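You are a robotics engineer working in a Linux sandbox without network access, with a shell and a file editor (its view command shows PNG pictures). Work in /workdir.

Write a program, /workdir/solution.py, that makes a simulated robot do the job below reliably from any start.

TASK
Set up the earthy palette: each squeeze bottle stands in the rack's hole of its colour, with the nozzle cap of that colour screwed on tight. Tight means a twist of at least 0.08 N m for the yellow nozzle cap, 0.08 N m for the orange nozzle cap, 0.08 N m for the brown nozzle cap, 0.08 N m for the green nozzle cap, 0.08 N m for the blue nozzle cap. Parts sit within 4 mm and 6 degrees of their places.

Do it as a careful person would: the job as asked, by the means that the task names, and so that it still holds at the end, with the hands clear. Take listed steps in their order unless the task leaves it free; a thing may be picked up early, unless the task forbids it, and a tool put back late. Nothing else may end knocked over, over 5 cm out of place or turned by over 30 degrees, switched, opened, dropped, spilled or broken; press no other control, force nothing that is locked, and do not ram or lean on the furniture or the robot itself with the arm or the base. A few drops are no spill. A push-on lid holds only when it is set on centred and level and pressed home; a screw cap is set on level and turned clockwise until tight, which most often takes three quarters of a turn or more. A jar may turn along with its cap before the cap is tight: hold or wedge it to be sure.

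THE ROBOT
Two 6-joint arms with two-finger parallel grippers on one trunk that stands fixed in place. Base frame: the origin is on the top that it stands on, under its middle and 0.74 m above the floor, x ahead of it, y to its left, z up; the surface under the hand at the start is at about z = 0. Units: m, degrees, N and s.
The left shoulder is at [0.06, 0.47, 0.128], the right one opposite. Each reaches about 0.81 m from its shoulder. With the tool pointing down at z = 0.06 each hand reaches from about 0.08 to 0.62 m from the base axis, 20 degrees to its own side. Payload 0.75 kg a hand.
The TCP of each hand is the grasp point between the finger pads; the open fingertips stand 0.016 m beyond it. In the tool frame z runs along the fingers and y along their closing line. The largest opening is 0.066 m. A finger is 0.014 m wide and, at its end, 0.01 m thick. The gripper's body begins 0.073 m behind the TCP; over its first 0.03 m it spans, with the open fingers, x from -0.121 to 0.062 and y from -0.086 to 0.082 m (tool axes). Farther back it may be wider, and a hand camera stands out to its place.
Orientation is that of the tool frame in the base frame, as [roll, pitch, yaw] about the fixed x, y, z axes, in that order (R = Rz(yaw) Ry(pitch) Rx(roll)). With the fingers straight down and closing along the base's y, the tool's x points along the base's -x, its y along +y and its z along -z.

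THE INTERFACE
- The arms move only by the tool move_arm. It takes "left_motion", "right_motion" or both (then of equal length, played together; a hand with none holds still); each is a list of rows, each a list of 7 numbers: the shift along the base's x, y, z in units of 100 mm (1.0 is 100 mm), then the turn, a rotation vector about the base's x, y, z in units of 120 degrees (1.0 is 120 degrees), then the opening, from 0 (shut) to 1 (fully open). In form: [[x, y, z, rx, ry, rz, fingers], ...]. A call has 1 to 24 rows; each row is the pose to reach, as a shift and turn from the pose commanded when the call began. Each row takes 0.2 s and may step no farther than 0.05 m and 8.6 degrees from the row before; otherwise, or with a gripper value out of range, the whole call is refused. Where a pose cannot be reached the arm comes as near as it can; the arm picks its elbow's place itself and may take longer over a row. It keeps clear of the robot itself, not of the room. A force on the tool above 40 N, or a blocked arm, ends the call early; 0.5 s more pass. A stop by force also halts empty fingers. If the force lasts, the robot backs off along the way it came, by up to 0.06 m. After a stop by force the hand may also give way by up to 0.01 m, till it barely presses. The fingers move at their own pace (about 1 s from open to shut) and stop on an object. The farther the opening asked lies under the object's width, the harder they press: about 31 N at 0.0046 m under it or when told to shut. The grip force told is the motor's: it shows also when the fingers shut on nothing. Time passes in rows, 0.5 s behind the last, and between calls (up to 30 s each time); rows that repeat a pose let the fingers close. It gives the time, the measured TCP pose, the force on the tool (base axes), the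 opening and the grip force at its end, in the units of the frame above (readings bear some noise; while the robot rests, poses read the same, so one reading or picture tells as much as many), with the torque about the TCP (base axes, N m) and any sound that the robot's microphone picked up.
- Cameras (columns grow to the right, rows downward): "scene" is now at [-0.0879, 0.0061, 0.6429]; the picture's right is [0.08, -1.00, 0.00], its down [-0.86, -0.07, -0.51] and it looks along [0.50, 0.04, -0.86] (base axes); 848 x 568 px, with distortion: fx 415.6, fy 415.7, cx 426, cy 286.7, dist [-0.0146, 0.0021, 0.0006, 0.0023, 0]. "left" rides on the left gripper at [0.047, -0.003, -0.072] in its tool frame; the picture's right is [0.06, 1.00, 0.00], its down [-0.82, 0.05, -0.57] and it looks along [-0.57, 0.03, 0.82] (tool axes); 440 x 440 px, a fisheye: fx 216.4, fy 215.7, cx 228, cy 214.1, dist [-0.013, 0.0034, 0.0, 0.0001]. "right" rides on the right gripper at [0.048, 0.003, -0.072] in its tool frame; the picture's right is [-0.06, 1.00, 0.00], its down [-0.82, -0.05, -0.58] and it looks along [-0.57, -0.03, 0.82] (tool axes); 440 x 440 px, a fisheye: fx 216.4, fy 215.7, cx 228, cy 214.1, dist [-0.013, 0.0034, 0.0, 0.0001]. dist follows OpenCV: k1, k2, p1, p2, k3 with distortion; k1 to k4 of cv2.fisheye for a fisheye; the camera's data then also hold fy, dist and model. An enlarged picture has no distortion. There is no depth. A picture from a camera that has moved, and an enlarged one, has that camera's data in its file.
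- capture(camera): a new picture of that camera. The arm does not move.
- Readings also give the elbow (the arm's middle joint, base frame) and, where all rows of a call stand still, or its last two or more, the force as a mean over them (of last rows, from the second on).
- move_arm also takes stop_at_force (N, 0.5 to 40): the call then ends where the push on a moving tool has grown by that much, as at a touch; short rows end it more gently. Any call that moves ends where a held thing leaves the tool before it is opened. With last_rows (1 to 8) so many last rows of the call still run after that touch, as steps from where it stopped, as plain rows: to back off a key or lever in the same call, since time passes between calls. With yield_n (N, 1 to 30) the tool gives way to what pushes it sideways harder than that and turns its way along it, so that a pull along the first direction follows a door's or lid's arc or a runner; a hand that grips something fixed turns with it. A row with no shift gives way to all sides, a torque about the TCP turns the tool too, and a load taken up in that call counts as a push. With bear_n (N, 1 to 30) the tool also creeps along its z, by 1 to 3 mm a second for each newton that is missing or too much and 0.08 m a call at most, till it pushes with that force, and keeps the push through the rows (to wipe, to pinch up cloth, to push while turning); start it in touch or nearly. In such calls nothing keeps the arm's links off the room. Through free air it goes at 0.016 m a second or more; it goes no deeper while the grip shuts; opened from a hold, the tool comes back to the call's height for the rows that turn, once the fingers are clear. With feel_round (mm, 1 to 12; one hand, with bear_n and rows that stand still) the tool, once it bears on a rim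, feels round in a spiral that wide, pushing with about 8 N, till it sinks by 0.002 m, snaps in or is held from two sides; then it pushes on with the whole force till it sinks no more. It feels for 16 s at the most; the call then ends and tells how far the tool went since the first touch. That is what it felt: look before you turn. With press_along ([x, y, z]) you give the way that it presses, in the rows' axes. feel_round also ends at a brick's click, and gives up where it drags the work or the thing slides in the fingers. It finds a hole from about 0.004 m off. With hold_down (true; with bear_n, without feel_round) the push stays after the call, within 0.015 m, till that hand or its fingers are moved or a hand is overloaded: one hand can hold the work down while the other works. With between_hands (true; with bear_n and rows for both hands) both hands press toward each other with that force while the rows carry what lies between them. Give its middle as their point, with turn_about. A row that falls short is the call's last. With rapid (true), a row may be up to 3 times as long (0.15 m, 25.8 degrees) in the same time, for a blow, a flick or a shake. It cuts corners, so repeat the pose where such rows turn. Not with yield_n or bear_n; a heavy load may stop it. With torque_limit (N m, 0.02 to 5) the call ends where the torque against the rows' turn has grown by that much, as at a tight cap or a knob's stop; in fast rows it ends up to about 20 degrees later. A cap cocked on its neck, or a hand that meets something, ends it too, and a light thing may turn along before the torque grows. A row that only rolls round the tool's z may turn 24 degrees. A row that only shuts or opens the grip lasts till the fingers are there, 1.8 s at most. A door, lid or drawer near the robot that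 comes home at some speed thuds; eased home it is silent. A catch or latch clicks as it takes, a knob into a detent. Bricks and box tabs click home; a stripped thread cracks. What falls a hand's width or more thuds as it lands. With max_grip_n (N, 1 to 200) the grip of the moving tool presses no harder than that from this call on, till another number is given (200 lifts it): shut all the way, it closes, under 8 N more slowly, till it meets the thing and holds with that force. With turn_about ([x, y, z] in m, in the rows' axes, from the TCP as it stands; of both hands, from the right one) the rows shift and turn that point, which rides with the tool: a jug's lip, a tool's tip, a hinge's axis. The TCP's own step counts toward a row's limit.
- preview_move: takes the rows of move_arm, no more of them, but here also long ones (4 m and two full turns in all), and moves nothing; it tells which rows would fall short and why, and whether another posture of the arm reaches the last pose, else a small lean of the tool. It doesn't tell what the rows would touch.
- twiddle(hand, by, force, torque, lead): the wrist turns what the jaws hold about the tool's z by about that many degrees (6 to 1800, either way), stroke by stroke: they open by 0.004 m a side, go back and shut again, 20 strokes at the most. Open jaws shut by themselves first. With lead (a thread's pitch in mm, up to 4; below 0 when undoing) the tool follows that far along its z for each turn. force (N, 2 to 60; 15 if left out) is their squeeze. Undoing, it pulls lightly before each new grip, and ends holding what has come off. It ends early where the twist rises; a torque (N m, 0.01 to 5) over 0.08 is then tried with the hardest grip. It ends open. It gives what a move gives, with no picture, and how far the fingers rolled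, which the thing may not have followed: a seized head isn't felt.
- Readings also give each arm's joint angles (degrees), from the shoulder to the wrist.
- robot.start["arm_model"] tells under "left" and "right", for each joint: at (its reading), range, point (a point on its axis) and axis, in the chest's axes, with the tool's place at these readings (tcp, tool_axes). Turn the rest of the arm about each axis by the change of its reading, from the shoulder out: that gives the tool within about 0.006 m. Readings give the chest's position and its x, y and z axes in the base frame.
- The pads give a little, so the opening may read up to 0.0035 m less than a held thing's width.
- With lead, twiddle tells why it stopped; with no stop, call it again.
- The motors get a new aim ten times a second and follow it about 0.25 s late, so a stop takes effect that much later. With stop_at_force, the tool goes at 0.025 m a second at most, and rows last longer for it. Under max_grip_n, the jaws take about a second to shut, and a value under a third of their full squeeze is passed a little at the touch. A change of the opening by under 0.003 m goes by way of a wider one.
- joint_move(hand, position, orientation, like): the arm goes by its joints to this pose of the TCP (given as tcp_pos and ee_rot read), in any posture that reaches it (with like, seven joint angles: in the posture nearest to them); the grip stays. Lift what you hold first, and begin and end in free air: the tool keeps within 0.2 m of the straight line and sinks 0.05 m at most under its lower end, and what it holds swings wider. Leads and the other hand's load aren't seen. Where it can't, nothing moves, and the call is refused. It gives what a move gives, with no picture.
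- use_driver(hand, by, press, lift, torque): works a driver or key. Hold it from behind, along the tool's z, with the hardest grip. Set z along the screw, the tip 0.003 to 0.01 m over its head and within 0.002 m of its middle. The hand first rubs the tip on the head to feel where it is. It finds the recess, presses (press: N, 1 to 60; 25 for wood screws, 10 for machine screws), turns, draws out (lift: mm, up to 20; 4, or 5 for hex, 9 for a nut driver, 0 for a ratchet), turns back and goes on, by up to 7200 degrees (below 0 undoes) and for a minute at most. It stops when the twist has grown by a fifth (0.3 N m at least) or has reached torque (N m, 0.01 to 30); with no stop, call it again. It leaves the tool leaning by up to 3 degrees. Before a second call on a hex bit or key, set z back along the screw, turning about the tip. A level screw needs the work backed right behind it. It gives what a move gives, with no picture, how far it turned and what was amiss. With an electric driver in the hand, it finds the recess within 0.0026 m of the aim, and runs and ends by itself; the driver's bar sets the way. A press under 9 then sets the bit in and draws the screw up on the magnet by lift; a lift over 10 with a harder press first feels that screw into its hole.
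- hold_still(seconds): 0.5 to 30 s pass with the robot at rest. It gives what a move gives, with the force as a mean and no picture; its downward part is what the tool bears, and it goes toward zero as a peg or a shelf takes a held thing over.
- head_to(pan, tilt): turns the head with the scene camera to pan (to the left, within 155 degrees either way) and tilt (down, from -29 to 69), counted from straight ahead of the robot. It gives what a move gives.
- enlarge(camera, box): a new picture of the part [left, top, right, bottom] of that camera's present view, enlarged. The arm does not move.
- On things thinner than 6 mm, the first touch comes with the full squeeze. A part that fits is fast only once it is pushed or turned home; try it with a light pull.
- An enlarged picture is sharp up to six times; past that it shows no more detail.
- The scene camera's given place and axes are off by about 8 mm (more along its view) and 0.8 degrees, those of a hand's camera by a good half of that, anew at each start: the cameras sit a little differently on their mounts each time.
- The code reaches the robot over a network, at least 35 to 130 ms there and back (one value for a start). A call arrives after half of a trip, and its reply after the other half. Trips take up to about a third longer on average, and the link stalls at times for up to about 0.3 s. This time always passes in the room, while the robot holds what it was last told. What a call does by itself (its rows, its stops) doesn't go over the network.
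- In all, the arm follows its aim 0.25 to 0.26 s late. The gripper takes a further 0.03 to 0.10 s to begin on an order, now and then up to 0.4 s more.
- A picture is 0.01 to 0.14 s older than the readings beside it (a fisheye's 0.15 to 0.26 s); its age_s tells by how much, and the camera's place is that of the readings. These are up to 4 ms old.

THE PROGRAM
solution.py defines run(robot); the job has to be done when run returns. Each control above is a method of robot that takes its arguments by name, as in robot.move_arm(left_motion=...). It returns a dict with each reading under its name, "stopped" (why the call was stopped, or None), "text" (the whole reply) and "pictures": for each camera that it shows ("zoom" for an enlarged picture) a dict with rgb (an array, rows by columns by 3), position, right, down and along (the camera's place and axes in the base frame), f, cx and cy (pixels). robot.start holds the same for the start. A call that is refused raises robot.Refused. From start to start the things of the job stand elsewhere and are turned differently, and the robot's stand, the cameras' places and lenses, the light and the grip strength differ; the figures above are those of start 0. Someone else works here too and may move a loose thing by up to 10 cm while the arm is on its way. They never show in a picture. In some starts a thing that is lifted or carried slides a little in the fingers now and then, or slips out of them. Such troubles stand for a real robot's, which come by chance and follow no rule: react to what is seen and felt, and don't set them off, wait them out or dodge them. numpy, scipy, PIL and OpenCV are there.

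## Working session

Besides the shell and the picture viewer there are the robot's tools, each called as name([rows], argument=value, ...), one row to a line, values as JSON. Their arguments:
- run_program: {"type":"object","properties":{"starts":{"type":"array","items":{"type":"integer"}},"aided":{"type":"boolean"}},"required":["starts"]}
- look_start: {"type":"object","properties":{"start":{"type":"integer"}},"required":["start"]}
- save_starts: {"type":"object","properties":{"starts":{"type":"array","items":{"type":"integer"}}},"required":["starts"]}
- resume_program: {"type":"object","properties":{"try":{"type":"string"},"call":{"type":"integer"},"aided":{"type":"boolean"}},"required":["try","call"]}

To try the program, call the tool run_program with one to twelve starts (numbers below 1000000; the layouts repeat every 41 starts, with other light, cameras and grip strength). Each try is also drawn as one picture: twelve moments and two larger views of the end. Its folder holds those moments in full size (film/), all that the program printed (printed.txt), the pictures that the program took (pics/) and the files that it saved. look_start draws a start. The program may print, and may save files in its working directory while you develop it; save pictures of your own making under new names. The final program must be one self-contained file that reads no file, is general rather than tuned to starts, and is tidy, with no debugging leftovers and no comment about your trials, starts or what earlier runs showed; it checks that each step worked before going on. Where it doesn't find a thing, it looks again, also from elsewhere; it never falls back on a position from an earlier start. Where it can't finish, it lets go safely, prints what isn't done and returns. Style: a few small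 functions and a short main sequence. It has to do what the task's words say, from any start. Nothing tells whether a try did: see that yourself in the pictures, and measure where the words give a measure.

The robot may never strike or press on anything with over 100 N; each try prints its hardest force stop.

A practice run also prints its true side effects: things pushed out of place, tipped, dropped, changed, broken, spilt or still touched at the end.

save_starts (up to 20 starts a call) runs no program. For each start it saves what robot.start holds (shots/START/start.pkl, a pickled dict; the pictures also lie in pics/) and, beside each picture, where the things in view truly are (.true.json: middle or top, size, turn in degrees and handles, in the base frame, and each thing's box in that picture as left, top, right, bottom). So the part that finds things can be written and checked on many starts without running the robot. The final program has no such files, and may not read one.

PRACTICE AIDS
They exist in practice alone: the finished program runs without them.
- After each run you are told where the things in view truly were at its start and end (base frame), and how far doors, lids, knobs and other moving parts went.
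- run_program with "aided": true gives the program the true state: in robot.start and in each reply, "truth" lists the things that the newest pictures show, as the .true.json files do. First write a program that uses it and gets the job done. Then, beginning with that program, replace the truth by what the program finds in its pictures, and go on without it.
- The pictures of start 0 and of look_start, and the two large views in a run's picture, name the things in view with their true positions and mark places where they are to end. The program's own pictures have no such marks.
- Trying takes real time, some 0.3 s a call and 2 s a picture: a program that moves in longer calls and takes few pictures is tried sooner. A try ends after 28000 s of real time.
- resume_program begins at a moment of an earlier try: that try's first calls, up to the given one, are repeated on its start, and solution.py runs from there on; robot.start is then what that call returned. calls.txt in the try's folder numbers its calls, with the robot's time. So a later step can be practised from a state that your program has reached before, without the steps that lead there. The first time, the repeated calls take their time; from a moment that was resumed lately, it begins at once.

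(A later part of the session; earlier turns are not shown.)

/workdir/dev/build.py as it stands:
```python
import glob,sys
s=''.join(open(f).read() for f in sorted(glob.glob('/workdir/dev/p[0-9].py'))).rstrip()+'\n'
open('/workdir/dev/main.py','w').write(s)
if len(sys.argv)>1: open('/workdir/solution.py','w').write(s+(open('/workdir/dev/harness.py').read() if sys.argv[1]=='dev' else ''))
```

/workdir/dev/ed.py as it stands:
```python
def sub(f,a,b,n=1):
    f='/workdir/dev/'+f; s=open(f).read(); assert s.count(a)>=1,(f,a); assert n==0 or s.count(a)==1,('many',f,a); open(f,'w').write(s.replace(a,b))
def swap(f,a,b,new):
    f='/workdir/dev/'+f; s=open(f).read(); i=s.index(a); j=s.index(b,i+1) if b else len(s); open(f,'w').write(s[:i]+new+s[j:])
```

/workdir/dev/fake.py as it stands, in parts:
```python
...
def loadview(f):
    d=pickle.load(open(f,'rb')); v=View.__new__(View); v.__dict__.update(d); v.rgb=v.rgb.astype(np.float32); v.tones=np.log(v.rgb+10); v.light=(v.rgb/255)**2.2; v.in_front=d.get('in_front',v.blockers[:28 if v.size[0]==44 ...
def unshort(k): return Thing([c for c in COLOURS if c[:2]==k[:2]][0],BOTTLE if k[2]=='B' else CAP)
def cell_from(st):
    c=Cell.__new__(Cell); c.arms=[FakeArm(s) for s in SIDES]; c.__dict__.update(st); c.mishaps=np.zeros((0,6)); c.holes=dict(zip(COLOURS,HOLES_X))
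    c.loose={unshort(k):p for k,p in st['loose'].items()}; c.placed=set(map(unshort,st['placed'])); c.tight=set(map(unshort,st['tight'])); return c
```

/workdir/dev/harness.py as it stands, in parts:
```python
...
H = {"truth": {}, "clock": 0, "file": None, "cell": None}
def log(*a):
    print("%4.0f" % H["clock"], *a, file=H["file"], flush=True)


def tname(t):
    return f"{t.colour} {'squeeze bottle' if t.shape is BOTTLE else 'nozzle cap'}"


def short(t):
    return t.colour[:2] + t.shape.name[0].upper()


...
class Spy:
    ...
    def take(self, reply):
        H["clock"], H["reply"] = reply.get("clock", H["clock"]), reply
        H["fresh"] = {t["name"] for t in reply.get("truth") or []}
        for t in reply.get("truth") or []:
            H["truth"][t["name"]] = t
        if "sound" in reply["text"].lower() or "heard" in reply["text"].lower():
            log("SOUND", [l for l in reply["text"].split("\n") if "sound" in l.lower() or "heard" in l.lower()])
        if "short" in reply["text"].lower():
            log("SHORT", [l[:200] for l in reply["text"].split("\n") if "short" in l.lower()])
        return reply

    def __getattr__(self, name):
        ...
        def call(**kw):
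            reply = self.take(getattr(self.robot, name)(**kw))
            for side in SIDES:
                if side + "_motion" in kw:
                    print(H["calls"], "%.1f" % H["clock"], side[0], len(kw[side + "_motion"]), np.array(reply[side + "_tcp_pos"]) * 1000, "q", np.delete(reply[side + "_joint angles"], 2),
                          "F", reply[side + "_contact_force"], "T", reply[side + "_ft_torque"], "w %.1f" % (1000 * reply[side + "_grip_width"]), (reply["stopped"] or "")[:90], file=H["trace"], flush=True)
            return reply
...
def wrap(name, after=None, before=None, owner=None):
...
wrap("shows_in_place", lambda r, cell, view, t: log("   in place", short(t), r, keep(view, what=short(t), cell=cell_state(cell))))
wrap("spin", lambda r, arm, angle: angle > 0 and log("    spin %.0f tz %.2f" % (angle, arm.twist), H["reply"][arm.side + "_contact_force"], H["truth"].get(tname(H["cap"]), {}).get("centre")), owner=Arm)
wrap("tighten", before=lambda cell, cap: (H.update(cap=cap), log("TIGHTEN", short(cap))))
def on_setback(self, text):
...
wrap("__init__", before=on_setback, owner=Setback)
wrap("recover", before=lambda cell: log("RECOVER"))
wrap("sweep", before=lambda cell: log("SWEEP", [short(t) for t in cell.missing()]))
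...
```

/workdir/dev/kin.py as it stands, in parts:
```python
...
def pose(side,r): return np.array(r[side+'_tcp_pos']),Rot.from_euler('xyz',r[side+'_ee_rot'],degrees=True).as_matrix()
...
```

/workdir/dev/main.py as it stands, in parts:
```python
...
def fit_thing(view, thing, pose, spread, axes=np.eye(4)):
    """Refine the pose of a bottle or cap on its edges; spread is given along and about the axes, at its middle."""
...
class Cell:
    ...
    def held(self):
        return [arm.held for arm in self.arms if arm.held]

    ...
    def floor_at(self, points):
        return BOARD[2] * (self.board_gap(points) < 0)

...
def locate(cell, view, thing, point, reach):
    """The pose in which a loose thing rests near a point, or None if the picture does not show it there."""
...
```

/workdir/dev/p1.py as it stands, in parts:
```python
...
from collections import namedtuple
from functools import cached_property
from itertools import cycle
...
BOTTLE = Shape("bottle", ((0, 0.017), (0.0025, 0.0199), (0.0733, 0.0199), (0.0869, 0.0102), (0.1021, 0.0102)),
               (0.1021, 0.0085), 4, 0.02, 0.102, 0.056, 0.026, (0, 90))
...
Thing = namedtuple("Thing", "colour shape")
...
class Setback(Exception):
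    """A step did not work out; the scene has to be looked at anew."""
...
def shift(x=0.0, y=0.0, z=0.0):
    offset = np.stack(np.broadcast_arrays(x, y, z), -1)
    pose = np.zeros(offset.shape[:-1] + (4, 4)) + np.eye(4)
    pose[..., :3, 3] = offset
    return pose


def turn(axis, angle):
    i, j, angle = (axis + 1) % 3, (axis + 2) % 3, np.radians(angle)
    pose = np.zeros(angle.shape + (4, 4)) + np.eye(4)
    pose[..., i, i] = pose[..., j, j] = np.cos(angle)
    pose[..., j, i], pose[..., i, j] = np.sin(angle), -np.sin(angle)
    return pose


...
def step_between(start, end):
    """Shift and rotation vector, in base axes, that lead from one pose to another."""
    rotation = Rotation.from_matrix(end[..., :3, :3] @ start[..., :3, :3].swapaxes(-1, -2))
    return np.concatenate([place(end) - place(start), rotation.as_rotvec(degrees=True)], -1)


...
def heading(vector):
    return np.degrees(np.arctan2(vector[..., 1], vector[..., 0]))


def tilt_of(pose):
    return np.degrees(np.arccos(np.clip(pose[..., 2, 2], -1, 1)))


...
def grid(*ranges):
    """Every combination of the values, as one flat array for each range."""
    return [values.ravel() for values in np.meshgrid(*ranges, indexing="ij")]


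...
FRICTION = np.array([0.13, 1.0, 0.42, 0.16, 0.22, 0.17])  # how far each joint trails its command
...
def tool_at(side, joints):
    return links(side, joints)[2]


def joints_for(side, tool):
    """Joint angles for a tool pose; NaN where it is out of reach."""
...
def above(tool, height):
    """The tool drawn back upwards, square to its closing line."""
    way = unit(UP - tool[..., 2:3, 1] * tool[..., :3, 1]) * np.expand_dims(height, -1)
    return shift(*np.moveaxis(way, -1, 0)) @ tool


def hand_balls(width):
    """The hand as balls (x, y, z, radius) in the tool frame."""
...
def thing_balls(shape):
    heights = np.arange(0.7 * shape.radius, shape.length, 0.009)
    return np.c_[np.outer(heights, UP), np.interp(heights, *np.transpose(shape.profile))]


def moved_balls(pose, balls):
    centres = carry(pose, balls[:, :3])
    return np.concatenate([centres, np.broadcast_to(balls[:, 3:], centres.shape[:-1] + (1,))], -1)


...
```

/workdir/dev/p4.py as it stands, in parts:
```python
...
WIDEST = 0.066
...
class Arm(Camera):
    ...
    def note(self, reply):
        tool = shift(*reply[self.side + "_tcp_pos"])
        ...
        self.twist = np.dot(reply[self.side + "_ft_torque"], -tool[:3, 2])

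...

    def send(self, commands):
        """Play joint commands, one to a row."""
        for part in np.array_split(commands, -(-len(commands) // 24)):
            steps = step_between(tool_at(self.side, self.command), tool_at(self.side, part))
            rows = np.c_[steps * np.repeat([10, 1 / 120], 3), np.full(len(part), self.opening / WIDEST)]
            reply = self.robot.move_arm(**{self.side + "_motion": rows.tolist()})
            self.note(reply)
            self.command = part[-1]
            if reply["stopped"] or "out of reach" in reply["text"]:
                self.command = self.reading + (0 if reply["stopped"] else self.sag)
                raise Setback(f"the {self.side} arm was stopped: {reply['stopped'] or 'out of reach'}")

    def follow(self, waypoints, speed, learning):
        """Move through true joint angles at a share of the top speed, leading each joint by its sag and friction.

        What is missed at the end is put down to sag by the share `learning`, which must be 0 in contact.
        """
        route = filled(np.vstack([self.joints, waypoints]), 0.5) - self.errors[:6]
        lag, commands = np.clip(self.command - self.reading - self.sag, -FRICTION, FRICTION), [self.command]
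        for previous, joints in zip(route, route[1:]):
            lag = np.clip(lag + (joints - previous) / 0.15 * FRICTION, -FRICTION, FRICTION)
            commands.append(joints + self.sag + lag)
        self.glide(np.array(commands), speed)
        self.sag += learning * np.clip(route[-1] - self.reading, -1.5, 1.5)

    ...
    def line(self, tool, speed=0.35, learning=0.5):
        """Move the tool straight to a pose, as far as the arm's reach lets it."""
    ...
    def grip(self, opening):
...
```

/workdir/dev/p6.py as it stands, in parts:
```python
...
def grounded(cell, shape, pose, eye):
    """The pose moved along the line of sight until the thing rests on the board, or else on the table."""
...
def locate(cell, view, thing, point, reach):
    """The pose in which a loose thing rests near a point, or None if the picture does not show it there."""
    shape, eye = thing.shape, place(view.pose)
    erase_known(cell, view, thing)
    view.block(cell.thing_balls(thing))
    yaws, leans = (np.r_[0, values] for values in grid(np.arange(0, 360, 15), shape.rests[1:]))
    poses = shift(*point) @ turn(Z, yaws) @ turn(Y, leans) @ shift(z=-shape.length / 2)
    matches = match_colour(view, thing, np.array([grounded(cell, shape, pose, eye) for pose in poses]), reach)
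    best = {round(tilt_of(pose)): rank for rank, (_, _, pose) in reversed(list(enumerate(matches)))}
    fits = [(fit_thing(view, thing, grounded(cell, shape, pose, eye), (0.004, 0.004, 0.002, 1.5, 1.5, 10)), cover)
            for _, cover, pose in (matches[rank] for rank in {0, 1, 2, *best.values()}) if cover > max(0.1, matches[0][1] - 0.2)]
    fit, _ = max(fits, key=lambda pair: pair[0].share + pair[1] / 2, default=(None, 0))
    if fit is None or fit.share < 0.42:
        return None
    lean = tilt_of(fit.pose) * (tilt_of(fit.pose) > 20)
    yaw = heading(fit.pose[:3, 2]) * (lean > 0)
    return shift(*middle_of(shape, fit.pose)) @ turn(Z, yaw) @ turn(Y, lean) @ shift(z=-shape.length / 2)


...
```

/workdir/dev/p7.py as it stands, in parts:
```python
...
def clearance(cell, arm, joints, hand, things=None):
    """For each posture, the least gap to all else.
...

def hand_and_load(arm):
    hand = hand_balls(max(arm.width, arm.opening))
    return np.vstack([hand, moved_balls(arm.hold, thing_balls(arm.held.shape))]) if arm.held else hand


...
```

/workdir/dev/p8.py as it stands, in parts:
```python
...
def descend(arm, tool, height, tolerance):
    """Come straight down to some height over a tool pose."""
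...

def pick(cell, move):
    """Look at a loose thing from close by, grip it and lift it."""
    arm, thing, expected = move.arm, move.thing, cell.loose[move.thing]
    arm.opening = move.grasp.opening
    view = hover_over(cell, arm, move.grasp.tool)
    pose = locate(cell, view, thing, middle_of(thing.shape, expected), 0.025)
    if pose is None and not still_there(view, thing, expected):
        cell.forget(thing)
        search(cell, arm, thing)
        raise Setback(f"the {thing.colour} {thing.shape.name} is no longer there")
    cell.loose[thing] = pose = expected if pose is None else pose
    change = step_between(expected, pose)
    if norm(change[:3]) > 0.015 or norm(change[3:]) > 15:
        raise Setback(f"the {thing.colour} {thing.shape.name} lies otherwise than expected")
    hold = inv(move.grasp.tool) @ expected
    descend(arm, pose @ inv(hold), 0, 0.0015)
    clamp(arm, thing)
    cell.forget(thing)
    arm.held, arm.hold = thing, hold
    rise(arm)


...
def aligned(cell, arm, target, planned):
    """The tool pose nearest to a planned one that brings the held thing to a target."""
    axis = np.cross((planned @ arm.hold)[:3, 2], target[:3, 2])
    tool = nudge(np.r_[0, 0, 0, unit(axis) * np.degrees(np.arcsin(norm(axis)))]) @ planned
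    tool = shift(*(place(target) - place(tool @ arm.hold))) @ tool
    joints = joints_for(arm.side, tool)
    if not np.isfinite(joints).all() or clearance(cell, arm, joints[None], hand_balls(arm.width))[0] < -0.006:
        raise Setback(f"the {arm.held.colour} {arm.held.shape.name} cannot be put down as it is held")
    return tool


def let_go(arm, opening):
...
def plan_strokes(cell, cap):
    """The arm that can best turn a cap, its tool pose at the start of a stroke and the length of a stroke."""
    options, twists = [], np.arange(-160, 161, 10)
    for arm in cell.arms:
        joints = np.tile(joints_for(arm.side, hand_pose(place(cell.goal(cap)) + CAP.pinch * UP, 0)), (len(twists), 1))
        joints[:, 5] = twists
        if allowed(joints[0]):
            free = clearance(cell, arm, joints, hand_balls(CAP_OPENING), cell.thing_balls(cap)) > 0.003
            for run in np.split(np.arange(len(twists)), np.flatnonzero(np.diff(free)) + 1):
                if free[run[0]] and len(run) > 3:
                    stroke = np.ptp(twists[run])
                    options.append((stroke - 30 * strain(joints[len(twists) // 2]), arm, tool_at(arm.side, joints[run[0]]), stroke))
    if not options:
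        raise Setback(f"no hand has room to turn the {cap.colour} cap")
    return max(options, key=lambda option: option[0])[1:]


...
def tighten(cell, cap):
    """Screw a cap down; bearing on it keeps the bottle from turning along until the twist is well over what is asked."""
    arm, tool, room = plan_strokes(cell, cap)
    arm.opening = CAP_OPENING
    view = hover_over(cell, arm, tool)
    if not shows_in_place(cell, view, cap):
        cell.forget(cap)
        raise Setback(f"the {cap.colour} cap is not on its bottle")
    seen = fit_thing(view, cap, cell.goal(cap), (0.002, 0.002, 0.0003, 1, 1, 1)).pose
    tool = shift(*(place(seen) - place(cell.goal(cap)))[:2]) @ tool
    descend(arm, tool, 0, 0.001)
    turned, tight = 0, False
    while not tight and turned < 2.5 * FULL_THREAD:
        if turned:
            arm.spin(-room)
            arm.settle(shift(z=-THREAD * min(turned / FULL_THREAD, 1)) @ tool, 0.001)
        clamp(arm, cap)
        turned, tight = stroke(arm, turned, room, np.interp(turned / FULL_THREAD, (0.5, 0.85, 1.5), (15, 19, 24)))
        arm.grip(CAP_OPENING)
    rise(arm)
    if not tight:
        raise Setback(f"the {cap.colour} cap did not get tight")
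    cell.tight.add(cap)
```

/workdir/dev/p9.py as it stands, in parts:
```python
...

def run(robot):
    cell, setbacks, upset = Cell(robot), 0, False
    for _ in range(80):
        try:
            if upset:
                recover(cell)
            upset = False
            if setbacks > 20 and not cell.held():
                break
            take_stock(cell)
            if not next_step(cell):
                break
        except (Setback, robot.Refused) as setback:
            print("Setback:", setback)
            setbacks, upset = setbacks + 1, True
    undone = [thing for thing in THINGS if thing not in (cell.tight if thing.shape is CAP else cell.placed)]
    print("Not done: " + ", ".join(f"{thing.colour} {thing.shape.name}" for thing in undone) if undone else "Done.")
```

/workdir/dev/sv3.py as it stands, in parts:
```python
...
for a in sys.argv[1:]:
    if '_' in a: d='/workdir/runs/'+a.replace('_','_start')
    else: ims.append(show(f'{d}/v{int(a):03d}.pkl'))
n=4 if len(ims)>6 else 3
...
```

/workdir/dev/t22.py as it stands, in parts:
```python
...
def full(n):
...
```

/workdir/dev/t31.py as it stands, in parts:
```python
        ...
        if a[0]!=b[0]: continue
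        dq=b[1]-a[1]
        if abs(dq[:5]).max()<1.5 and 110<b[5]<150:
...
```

View /workdir/pics/a.png

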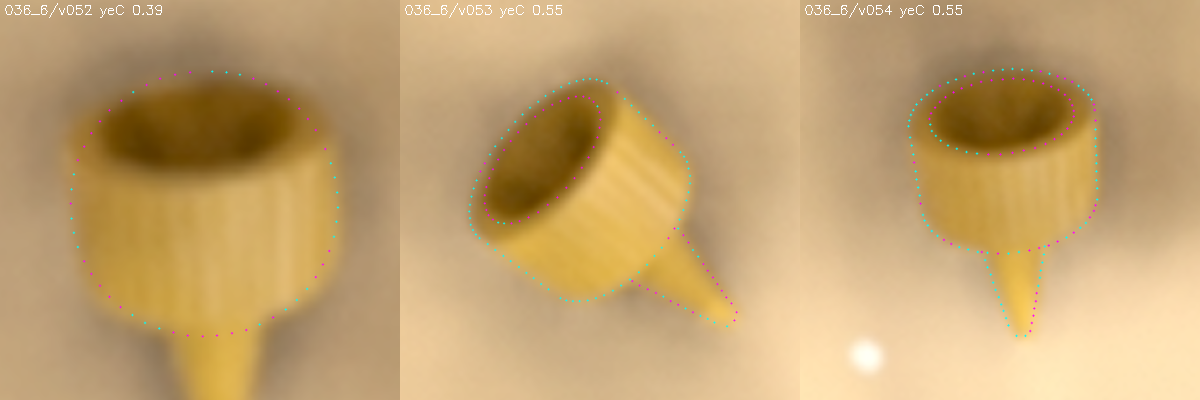

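```bash
cd /workdir/dev; cat bench.py; cat > t32.py <<'E'
from fake import *
import sys,main
ft=main.fit_thing; mc=main.match_colour
def f(*a):
    r=ft(*a); print('  fit tilt %.0f yaw %.0f share %.2f'%(tilt_of(r.pose),heading(r.pose[:3,2]),r.share)); return r
def m(*a):
    r=mc(*a); print([(int(x[0]),round(float(x[1]),2),int(tilt_of(x[2])),int(heading(x[2][:3,2]))) for x in r[:9]]); return r
main.fit_thing=f; main.match_colour=m
for a in sys.argv[1:]:
    if '_' in a: d='/workdir/runs/'+a.replace('_','_start'); continue
    v=loadview(f'{d}/v{int(a):03d}.pkl'); c=cell_from(v.cell); th=unshort(v.what); E=c.loose.get(th); print(a,v.what,E is not None and (tilt_of(E),heading(E[:3,2])))
    main.locate(c,v,th,v.point,v.reach)
    if E is not None: f(v,th,m(v,th,E[None],.025)[0][2],(0.004, 0.004, 0.002, 1.5, 1.5, 10))
E
OMP_NUM_THREADS=1 python t32.py 036_6 52 036_17 34 40 036_11 47; grep -c "NONE" ../runs/03[126]*/log.txt | tr '\n' ' '; OMP_NUM_THREADS=1 python sv3.py 036_17 34 40 036_11 47
```

```text
from fake import *
import sys,main,os
ft=main.fit_thing; last=[]
def f(*a):
    r=ft(*a); last.append(r.share); return r
main.fit_thing=f
rows=[]; t0=time.time()
for d in sorted(sum((glob.glob('/workdir/runs/'+a+'*') for a in sys.argv[1:]),[])):
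    for p in sorted(glob.glob(d+'/v*.pkl')):
        v=loadview(p)
        if not hasattr(v,'point'): continue
        c=cell_from(v.cell); th=unshort(v.what); c.loose.pop(th,None)
        t=v.truth.get(f"{th.colour} {'squeeze bottle' if th.shape is BOTTLE else 'nozzle cap'}")
        if t is None: continue
        tc=np.array(t['centre']); ray=unit(v.point-place(v.pose)); off=norm(np.cross(tc-place(v.pose),ray))
        last.clear(); P=main.locate(c,v,th,v.point,v.reach); name=p[14:-4]+' '+v.what+(' H' if v.fisheye else ' z' if v.size[0]==440 else ' S')
        fr=np.array(v.truth['paint bottle rack']['centre'])*[1,1,0]-place(c.rack)*[1,1,0]
        if P is None:
            rows.append(('miss' if off<v.reach+.005 else 'none',name,max(last,default=0),off*1000))
        else:
            e=norm(middle_of(th.shape,P)+fr-tc)*1000; rows.append(('ok' if e<12 and abs(tilt_of(P)-t['tilt'])<10 else 'WRONG',name,max(last),e))
for k in ('ok','none'): print(k,sum(r[0]==k for r in rows),np.percentile([r[2] for r in rows if r[0]==k] or [0],[0,2,10,50,90,100]))
for r in rows:
    if r[0] in('miss','WRONG') or r[0]=='ok' and r[2]<.55 or r[0]=='none' and r[2]>.4: print(r[0],r[1],'%.2f %.0f'%r[2:])
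print('%.2f s each'%((time.time()-t0)/len(rows)))
52 yeC (np.float64(112.45338883059783), np.float64(87.64388158512095))
[(930, 0.84, 113, 90), (810, 0.76, 113, 75), (775, 0.82, 90, 90), (740, 0.93, 0, 0), (697, 0.71, 113, 105), (663, 0.71, 113, -30), (662, 0.67, 113, 29), (642, 0.69, 113, -14), (640, 0.7, 90, 75)]
  fit tilt 114 yaw 88 share 0.46
  fit tilt 115 yaw 82 share 0.33
  fit tilt 91 yaw 89 share 0.38
  fit tilt 0 yaw 46 share 0.48
[(1067, 0.86, 112, 87)]
  fit tilt 114 yaw 88 share 0.57
34 grB (np.float64(89.56128586096546), np.float64(68.2643362287756))
[(756, 0.68, 90, 75), (724, 0.67, 90, 59), (527, 0.25, 90, -105), (514, 0.44, 90, 90), (498, 0.44, 90, 45), (490, 0.33, 90, -120), (419, 0.27, 90, -90), (402, 0.28, 90, -135), (350, 0.31, 90, 29)]
  fit tilt 92 yaw 70 share 0.38
  fit tilt 89 yaw 61 share 0.24
[(2258, 0.79, 89, 68)]
  fit tilt 90 yaw 68 share 0.64
40 grB (np.float64(90.01576839374434), np.float64(68.34461796848343))
[(712, 0.67, 90, 75), (696, 0.68, 90, 59), (491, 0.22, 90, -105), (476, 0.43, 90, 90), (476, 0.44, 90, 45), (453, 0.31, 90, -120), (380, 0.25, 90, -90), (369, 0.26, 90, -135), (350, 0.32, 90, 29)]
  fit tilt 90 yaw 71 share 0.34
  fit tilt 90 yaw 61 share 0.26
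[(2238, 0.78, 90, 68)]
  fit tilt 90 yaw 68 share 0.62
47 orC (np.float64(0.0), np.float64(0.0))
[(100, -0.0, 90, 119), (93, -0.0, 113, 105), (93, -0.01, 113, 90), (92, -0.01, 90, 105), (88, -0.0, 90, -105), (85, -0.01, 90, -120), (76, -0.01, 113, -105), (69, -0.0, 113, -90), (52, -0.01, 113, 119)]
[(-52, -0.05, 0, 0)]
  fit tilt 1 yaw 63 share 0.20
../runs/031_start1/log.txt:3 ../runs/031_start15/log.txt:0 ../runs/031_start20/log.txt:10 ../runs/031_start25/log.txt:0 ../runs/031_start26/log.txt:1 ../runs/032_start1/log.txt:0 ../runs/032_start11/log.txt:0 ../runs/032_start15/log.txt:0 ../runs/032_start20/log.txt:0 ../runs/032_start4/log.txt:3 ../runs/036_start11/log.txt:1 ../runs/036_start14/log.txt:0 ../runs/036_start17/log.txt:3 ../runs/036_start19/log.txt:1 ../runs/036_start22/log.txt:1 ../runs/036_start23/log.txt:0 ../runs/036_start6/log.txt:0 ../runs/036_start8/log.txt:0 
```

View /workdir/pics/a.png

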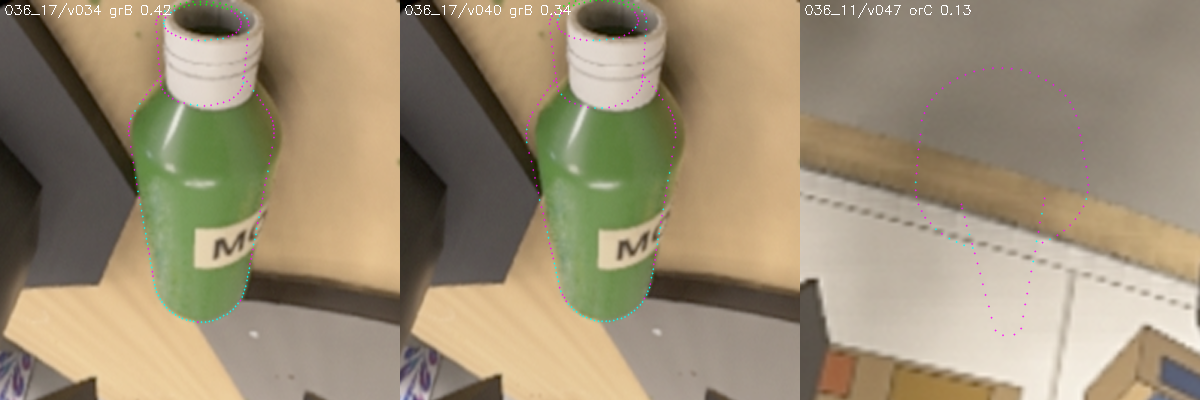

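```bash
cd /workdir/runs; for f in 0[23]*/log.txt; do grep -B3 "SETBACK.*\(left the\|sit well\|no longer\|did not close\|has been moved\)" $f | grep -v "^--" | cut -c1-100 | awk -v f=${f%/*} '{a=a" | "$1" "$2" "$3} /SETBACK/{print f, a, $4,$5,$6,$7,$8,$9,$10,$11,$12,$13,$14,$15; a=""}'; done | cut -c1-190; grep -h "  hold" 03[126]*/log.txt | awk -F'pinch' '{print $2}' | tr -d '[' | awk '{ if ($3+0>13 || $3+0<3 || $1>5 || $1<-5) print}' | cut -c1-60 | head -20
```

```text
032_start1  | 176 sink True | 183 MOVE yeB | 190 locate yeB | 197 SETBACK the left arm was stopped: stopped in row 6 (left hand): the held
032_start4  | 155 sink True | 162 MOVE blB | 166 locate blB | 174 SETBACK the left arm was stopped: stopped in row 6 (left hand): the held
032_start4  | 207 sink True | 213 MOVE yeB | 220 locate yeB | 230 SETBACK the right arm was stopped: stopped in row 6 (right hand): the held
032_start4  | 914 hold [ | 927 MOVE blC | 933 locate blC | 933 SETBACK the blue cap is no longer there      
032_start4  | 942 locate blC | 942 MOVE blC | 949 locate blC | 949 SETBACK the blue cap is no longer there      
036_start11  | 120 MOVE yeB | 144 locate yeB | 153 hold [ | 153 SETBACK the yellow bottle does not sit well in the fingers   
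036_start11  | 623 MOVE orC | 643 locate orC | 643 locate orC | 643 SETBACK the orange cap is no longer there      
036_start14  | 263 sink True | 270 MOVE blB | 278 locate blB | 285 SETBACK the fingers did not close on the blue bottle    
036_start6  | 374 hold [ | 388 MOVE grB | 396 locate grB | 406 SETBACK the left arm was stopped: stopped in row 6 (left hand): the held
  1.7  0.5 14.8] -28.3   0.2 -49.8] v029
 10.3 -0.6  4.8] -16.9   1.5 -54.7] v052
  5.7 -0.4 -8.1] -24.1   1.5 -52. ] v053
  7.4 -0.5 -8.8] -18.1   1.7 -54.4] v054
  7.5 -0.9 -9. ] -15.2   2.1 -55.2] v055
  9.1  5.5 24.8] -16.4  -0.3 -54.9] v059
 -2.2  1.   1.7] -55.7   1.4 -13.5] v066
 -1.9  2.  14.3]  -0.3  -0.1 -57.3] True v054
 -0.  -0.7 14.5]  -0.9   0.  -57.3] True v027
  2.2  1.6 13.7]   3.5   0.5 -57.2] True v037
  3.9 -0.5 33.9]  -5.4  -0.6 -57. ] True v026
 -3.1  0.7 15.4]  44.2   0.5 -36.4] True v063
 -0.1  0.8 16. ] -47.6  -0.  -31.9] True v035
 -7.   2.6 10.4]  -3.9   0.3 -57.2] True v050
```

```bash
cd /workdir/dev; cat > e3.py <<'E'
from ed import *
sub('p6.py','''    yaws, leans = (np.r_[0, values] for values in grid(np.arange(0, 360, 15), shape.rests[1:]))
''','''    last_yaw = heading(cell.loose.get(thing, np.eye(4))[:3, 2])
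    yaws, leans = (np.r_[0, values] for values in grid(last_yaw + np.arange(0, 360, 10), shape.rests[1:]))
''')
swap('p4.py','    def send(','    def follow(','''    def motion(self, commands):
        """Joint commands as the robot takes them, one to a row."""
        steps = step_between(tool_at(self.side, self.command), tool_at(self.side, commands))
        rows = np.c_[steps * np.repeat([10, 1 / 120], 3), np.full(len(commands), self.opening / WIDEST)]
        return {self.side + "_motion": rows.tolist()}

    def send(self, commands):
        for part in np.array_split(commands, -(-len(commands) // 24)):
            reply = self.robot.move_arm(**self.motion(part))
            self.note(reply)
            self.command = part[-1]
            if reply["stopped"] or "out of reach" in reply["text"]:
                self.command = self.reading + (0 if reply["stopped"] else self.sag)
                raise Setback(f"the {self.side} arm was stopped: {reply['stopped'] or 'out of reach'}")

    def admits(self, joints):
        """Whether the robot, which keeps clear of itself, lets the arm go straight to a posture."""
        command = joints - self.errors[:6] + self.sag + FRICTION * np.sign(joints - self.joints)
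        return "short" not in self.robot.preview_move(**self.motion(command[None]))["text"]

''')
sub('p8.py','''def pick(cell, move):''','''def admitted(cell, arm, thing, tool):
    """The grasp, or one like it that the robot admits: rolled round the thing, slid along it, shallower or tighter."""
    pose = cell.loose[thing]
    roll, slide, back = grid((0, -6, 6, -12, 12, -18, 18), np.array([0, -0.11, 0.11]) * thing.shape.length, (0, 0.003))
    tools = pose @ shift(z=slide) @ turn(Z, roll) @ inv(pose) @ tool @ shift(z=-back)
    for opening in (arm.opening, 2 * thing.shape.radius + 0.006):
        if opening != arm.opening:
            arm.grip(opening)
        for tool, joints in zip(tools, joints_for(arm.side, above(tools, -0.002))):
            if np.isfinite(joints).all() and gap_at(cell, arm, tool, cell.thing_balls(thing)) > -0.006 and arm.admits(joints):
                return tool
    raise Setback(f"there is no room to grip the {thing.colour} {thing.shape.name}")


def pick(cell, move):''')
sub('p8.py','''    hold = inv(move.grasp.tool) @ expected
    descend(arm, pose @ inv(hold), 0, 0.0015)
''','''    tool = admitted(cell, arm, thing, pose @ inv(expected) @ move.grasp.tool)
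    descend(arm, tool, 0, 0.0015)
''')
sub('p8.py','arm.held, arm.hold = thing, hold','arm.held, arm.hold = thing, inv(tool) @ pose')
sub('p8.py','''    joints = joints_for(arm.side, tool)
    if not np.isfinite(joints).all() or clearance(cell, arm, joints[None], hand_balls(arm.width))[0] < -0.006:
''','''    if gap_at(cell, arm, tool) < -0.006:
''')
sub('p7.py','''def hand_and_load(''','''def gap_at(cell, arm, tool, things=None):
    """The clearance of the hand, as open as it is, at one pose; far below zero if that is out of reach."""
    joints = joints_for(arm.side, tool)
    return clearance(cell, arm, joints[None], hand_balls(arm.width), things)[0] if np.isfinite(joints).all() else -1.0


def hand_and_load(''')
sub('p8.py','(0.5, 0.85, 1.5), (15, 19, 24)','(0.5, 0.85, 1.3, 2), (15, 20, 25, 29)')
sub('p9.py','''def run(robot):''','''def put_away(cell, arm):
    """Lower what a hand is left holding until it touches what lies below, and let go."""
    if arm.held:
        load = moved_balls(arm.tool @ arm.hold, thing_balls(arm.held.shape))
        with suppress(Setback):
            arm.line(shift(z=-np.min(load[:, 2] - load[:, 3] - cell.floor_at(load[:, :3]))) @ arm.tool, 0.15, 0.0)
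        with suppress(Setback):
            let_go(arm, min(arm.width + 0.015, WIDEST))


def run(robot):''')
sub('p9.py','''    undone =''','''    for arm in cell.arms:
        put_away(cell, arm)
    undone =''')
sub('p1.py','from functools','from contextlib import suppress\nfrom functools')
sub('harness.py','''wrap("tighten", before=lambda cell, cap: (H.update(cap=cap), log("TIGHTEN", short(cap))))''','''def rel_yaw(cap):
    a, b = (H["truth"].get(tname(t), {}).get("yaw") for t in (cap, Thing(cap.colour, BOTTLE)))
    return None if a is None or b is None else (b - a) % 360
wrap("tighten", lambda r, cell, cap: log("TIGHT", short(cap), "rel", rel_yaw(cap)), before=lambda cell, cap: (H.update(cap=cap), log("TIGHTEN", short(cap), "rel", rel_yaw(cap))))
wrap("admitted", lambda r, cell, arm, t, tool: (abs(r - tool).max() > 1e-6 or arm.opening < 2 * t.shape.radius + 0.007) and log("   admitted", step_between(tool, r) * [1e3, 1e3, 1e3, 1, 1, 1], arm.opening))''')
sub('harness.py','''H["truth"].get(tname(H["cap"]), {}).get("centre"))''','''H["truth"].get(tname(H["cap"]), {}).get("centre"), rel_yaw(H["cap"]))''')
sub('harness.py','''        if "short" in reply["text"].lower():''','''        if "out of reach" in reply["text"].lower():''')
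sub('harness.py','''                if side + "_motion" in kw:''','''                if side + "_motion" in kw and name == "move_arm":''')
sub('harness.py','''wrap("recover", before''','''wrap("check_hold", before=lambda *a: None)
wrap("recover", before''') if 0 else None
sub('t31.py','dq=b[1]-a[1]',"dq=(b[1]-a[1])*(1 if b[0]=='r' else -1)")
E
python e3.py; python build.py dev; python t31.py 036 2>/dev/null | cut -c1-200; OMP_NUM_THREADS=1 python bench.py 032 036
```

```text
036:11 l back -0.003±0.02 run 0.038±0.01 r back -0.002±0.02 run 0.023±0.03 | r3:0.14/0.14@17 r7:0.14/0.15@18 r9:0.14/0.15@15 l7:0.15/0.14@12 l4:0.17/0.17@11
036:14 l back -0.004±0.04 run 0.035±0.03 | l2:0.26/0.24@23 l2:0.26/0.26@27 l3:0.16/0.14@19 l2:0.21/0.21@21 l3:0.17/0.16@20
036:17  | 
036:19 l back -0.016±0.03 run 0.011±0.04 | l11:0.12/0.16@20 l10:0.11/0.16@19 l7:0.12/0.14@22 l61:0.11/0.09@22 l11:0.13/0.14@20 l16:0.13/0.19@19
036:22 l back -0.007±0.01 run 0.030±0.01 r back -0.027±0.01 run 0.027±0.01 | r3:0.17/0.15@18 r3:0.22/0.19@21 l3:0.18/0.17@17 l3:0.17/0.16@26 r2:0.19/0.18@22
036:23 l back 0.028±0.01 run 0.020±0.01 r back -0.018±0.03 run 0.023±0.03 | r6:0.14/0.17@17 r3:0.17/0.17@15 r6:0.16/0.16@16 l5:0.14/0.14@18 l3:0.15/0.15@19
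036:6 l back -0.020±0.01 run 0.025±0.00 r back -0.024±0.02 run 0.043±0.03 | r2:0.19/0.20@20 r2:0.18/0.17@21 r2:0.20/0.20@22 r5:0.14/0.16@19 l6:0.13/0.14@17
036:8 l back -0.033±0.03 run 0.047±0.04 r back -0.005±0.01 run 0.120±0.02 | r2:0.13/0.14@14 l3:0.15/0.14@19 l3:0.11/0.14@15 r1:nan/0.25@26 l3:0.16/0.15@15
ok 357 [0.5  0.57 0.65 0.77 0.88 0.96]
none 3 [0. 0. 0. 0. 0. 0.]
ok 032_start4/v031 yeB H 0.50 2
ok 036_start11/v027 yeB H 0.51 6
miss 036_start19/v032 blB H 0.28 4
ok 036_start22/v036 blB H 0.53 2
WRONG 036_start6/v052 yeC H 0.48 19
ok 036_start6/v054 yeC H 0.53 1
ok 036_start6/v057 yeC H 0.53 2
0.97 s each
```

```bash
cd /workdir/dev; OMP_NUM_THREADS=1 python t32.py 036_6 52 036_19 32; grep -A3 v032 ../runs/036_start19/log.txt | cut -c1-150;  OMP_NUM_THREADS=1 python sv3.py 036_19 32 036_11 27 036_22 36
```

```text
52 yeC (np.float64(112.45338883059783), np.float64(87.64388158512095))
[(947, 0.86, 113, 87), (850, 0.78, 113, 77), (801, 0.77, 113, 97), (783, 0.84, 90, 87), (740, 0.93, 0, 0), (700, 0.7, 113, 67), (677, 0.75, 90, 97), (675, 0.7, 113, 107), (674, 0.73, 90, 77)]
  fit tilt 115 yaw 88 share 0.49
  fit tilt 114 yaw 88 share 0.54
  fit tilt 114 yaw 88 share 0.49
  fit tilt 91 yaw 89 share 0.37
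  fit tilt 0 yaw 46 share 0.48
[(1067, 0.86, 112, 87)]
  fit tilt 114 yaw 88 share 0.57
32 blB (np.float64(88.62671694267266), np.float64(-1.632803089442876))
[(1727, 0.88, 90, 178), (1584, 0.61, 90, -1), (1515, 0.79, 90, -171), (1477, 0.8, 90, 168), (1429, 0.61, 90, 8), (1413, 0.6, 90, -11), (1170, 0.63, 90, -161), (1143, 0.51, 90, 18), (1132, 0.38, 0, 0)]
  fit tilt 92 yaw 180 share 0.24
  fit tilt 91 yaw -171 share 0.16
[(2973, 0.65, 88, -1)]
  fit tilt 91 yaw -1 share 0.72
 271   locate blB NONE v032
 281    hold [ 1.3  0.9 -1.9] tilt 92/91 pinch [ 2.1 -0.5 10.8] [-48.4   1.5  30.7] True v033
 293 MOVE blB left cost 4.4 home lean 0 tilts [40. 50.] real 365
 299   locate blB [-2.   0.2 -4.9] tilt 91/90 v034
```

View /workdir/pics/a.png

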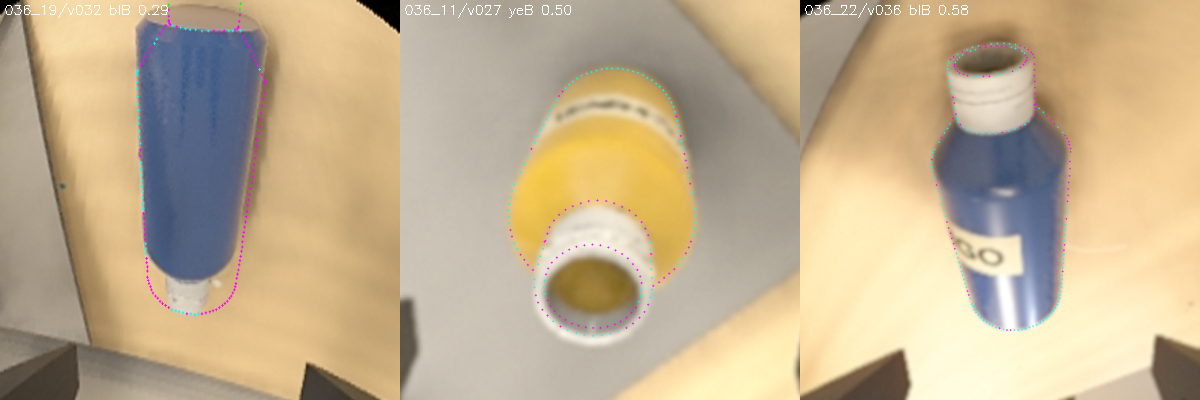

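```bash
cd /workdir/dev; cat > e4.py <<'E'
from ed import *
swap('p6.py','    best = {round(tilt_of','    if fit is None','''    best = {(round(tilt_of(pose)), pose[:3, 2] @ matches[0][2][:3, 2] > 0): rank for rank, (_, _, pose) in reversed(list(enumerate(matches)))}
    fits = [(fit_thing(view, thing, grounded(cell, shape, pose, eye), (0.004, 0.004, 0.002, 1.5, 1.5, 10)), merit / matches[0][0])
            for merit, cover, pose in (matches[rank] for rank in {0, 1, *best.values()}) if cover > 0.1 and merit > 0.6 * matches[0][0]]
    fit, _ = max(fits, key=lambda pair: pair[0].share + pair[1] / 2, default=(None, 0))
''')
E
python e4.py; python build.py dev; export OMP_NUM_THREADS=1; (python bench.py 028 029 030 031 > /tmp/b1 2>&1 & python bench.py 032 036 > /tmp/b2; wait); cat /tmp/b1 /tmp/b2
```

```text
ok 223 [0.42 0.57 0.68 0.79 0.89 0.94]
none 13 [0.   0.   0.   0.1  0.28 0.35]
miss 030_start7/v027 blB z 0.23 52
WRONG 031_start1/v058 orC H 0.47 8
WRONG 031_start1/v061 orC S 0.46 29
miss 031_start1/v062 orC H 0.38 16
WRONG 031_start1/v064 orC S 0.47 29
miss 031_start1/v065 orC H 0.30 16
WRONG 031_start20/v025 yeB S 0.46 13
WRONG 031_start20/v029 blB S 0.44 38
miss 031_start20/v035 yeB H 0.24 18
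miss 031_start20/v037 yeB S 0.41 16
miss 031_start20/v038 yeB H 0.28 18
WRONG 031_start20/v040 yeB S 0.44 13
WRONG 031_start20/v045 orB H 0.42 12
miss 031_start20/v046 orB H 0.39 1
WRONG 031_start20/v048 orB H 0.42 12
WRONG 031_start20/v049 orB H 0.46 13
miss 031_start20/v051 orB H 0.40 8
miss 031_start20/v052 orB H 0.38 3
miss 031_start20/v054 orB H 0.38 8
ok 031_start20/v055 orB H 0.42 7
ok 031_start26/v034 yeC H 0.54 1
0.97 s each
ok 359 [0.48 0.56 0.64 0.77 0.88 0.96]
none 3 [0. 0. 0. 0. 0. 0.]
ok 032_start4/v031 yeB H 0.50 2
ok 036_start11/v027 yeB H 0.51 6
ok 036_start22/v036 blB H 0.53 2
ok 036_start6/v052 yeC H 0.48 3
ok 036_start6/v054 yeC H 0.53 1
ok 036_start6/v057 yeC H 0.53 2
1.07 s each
```

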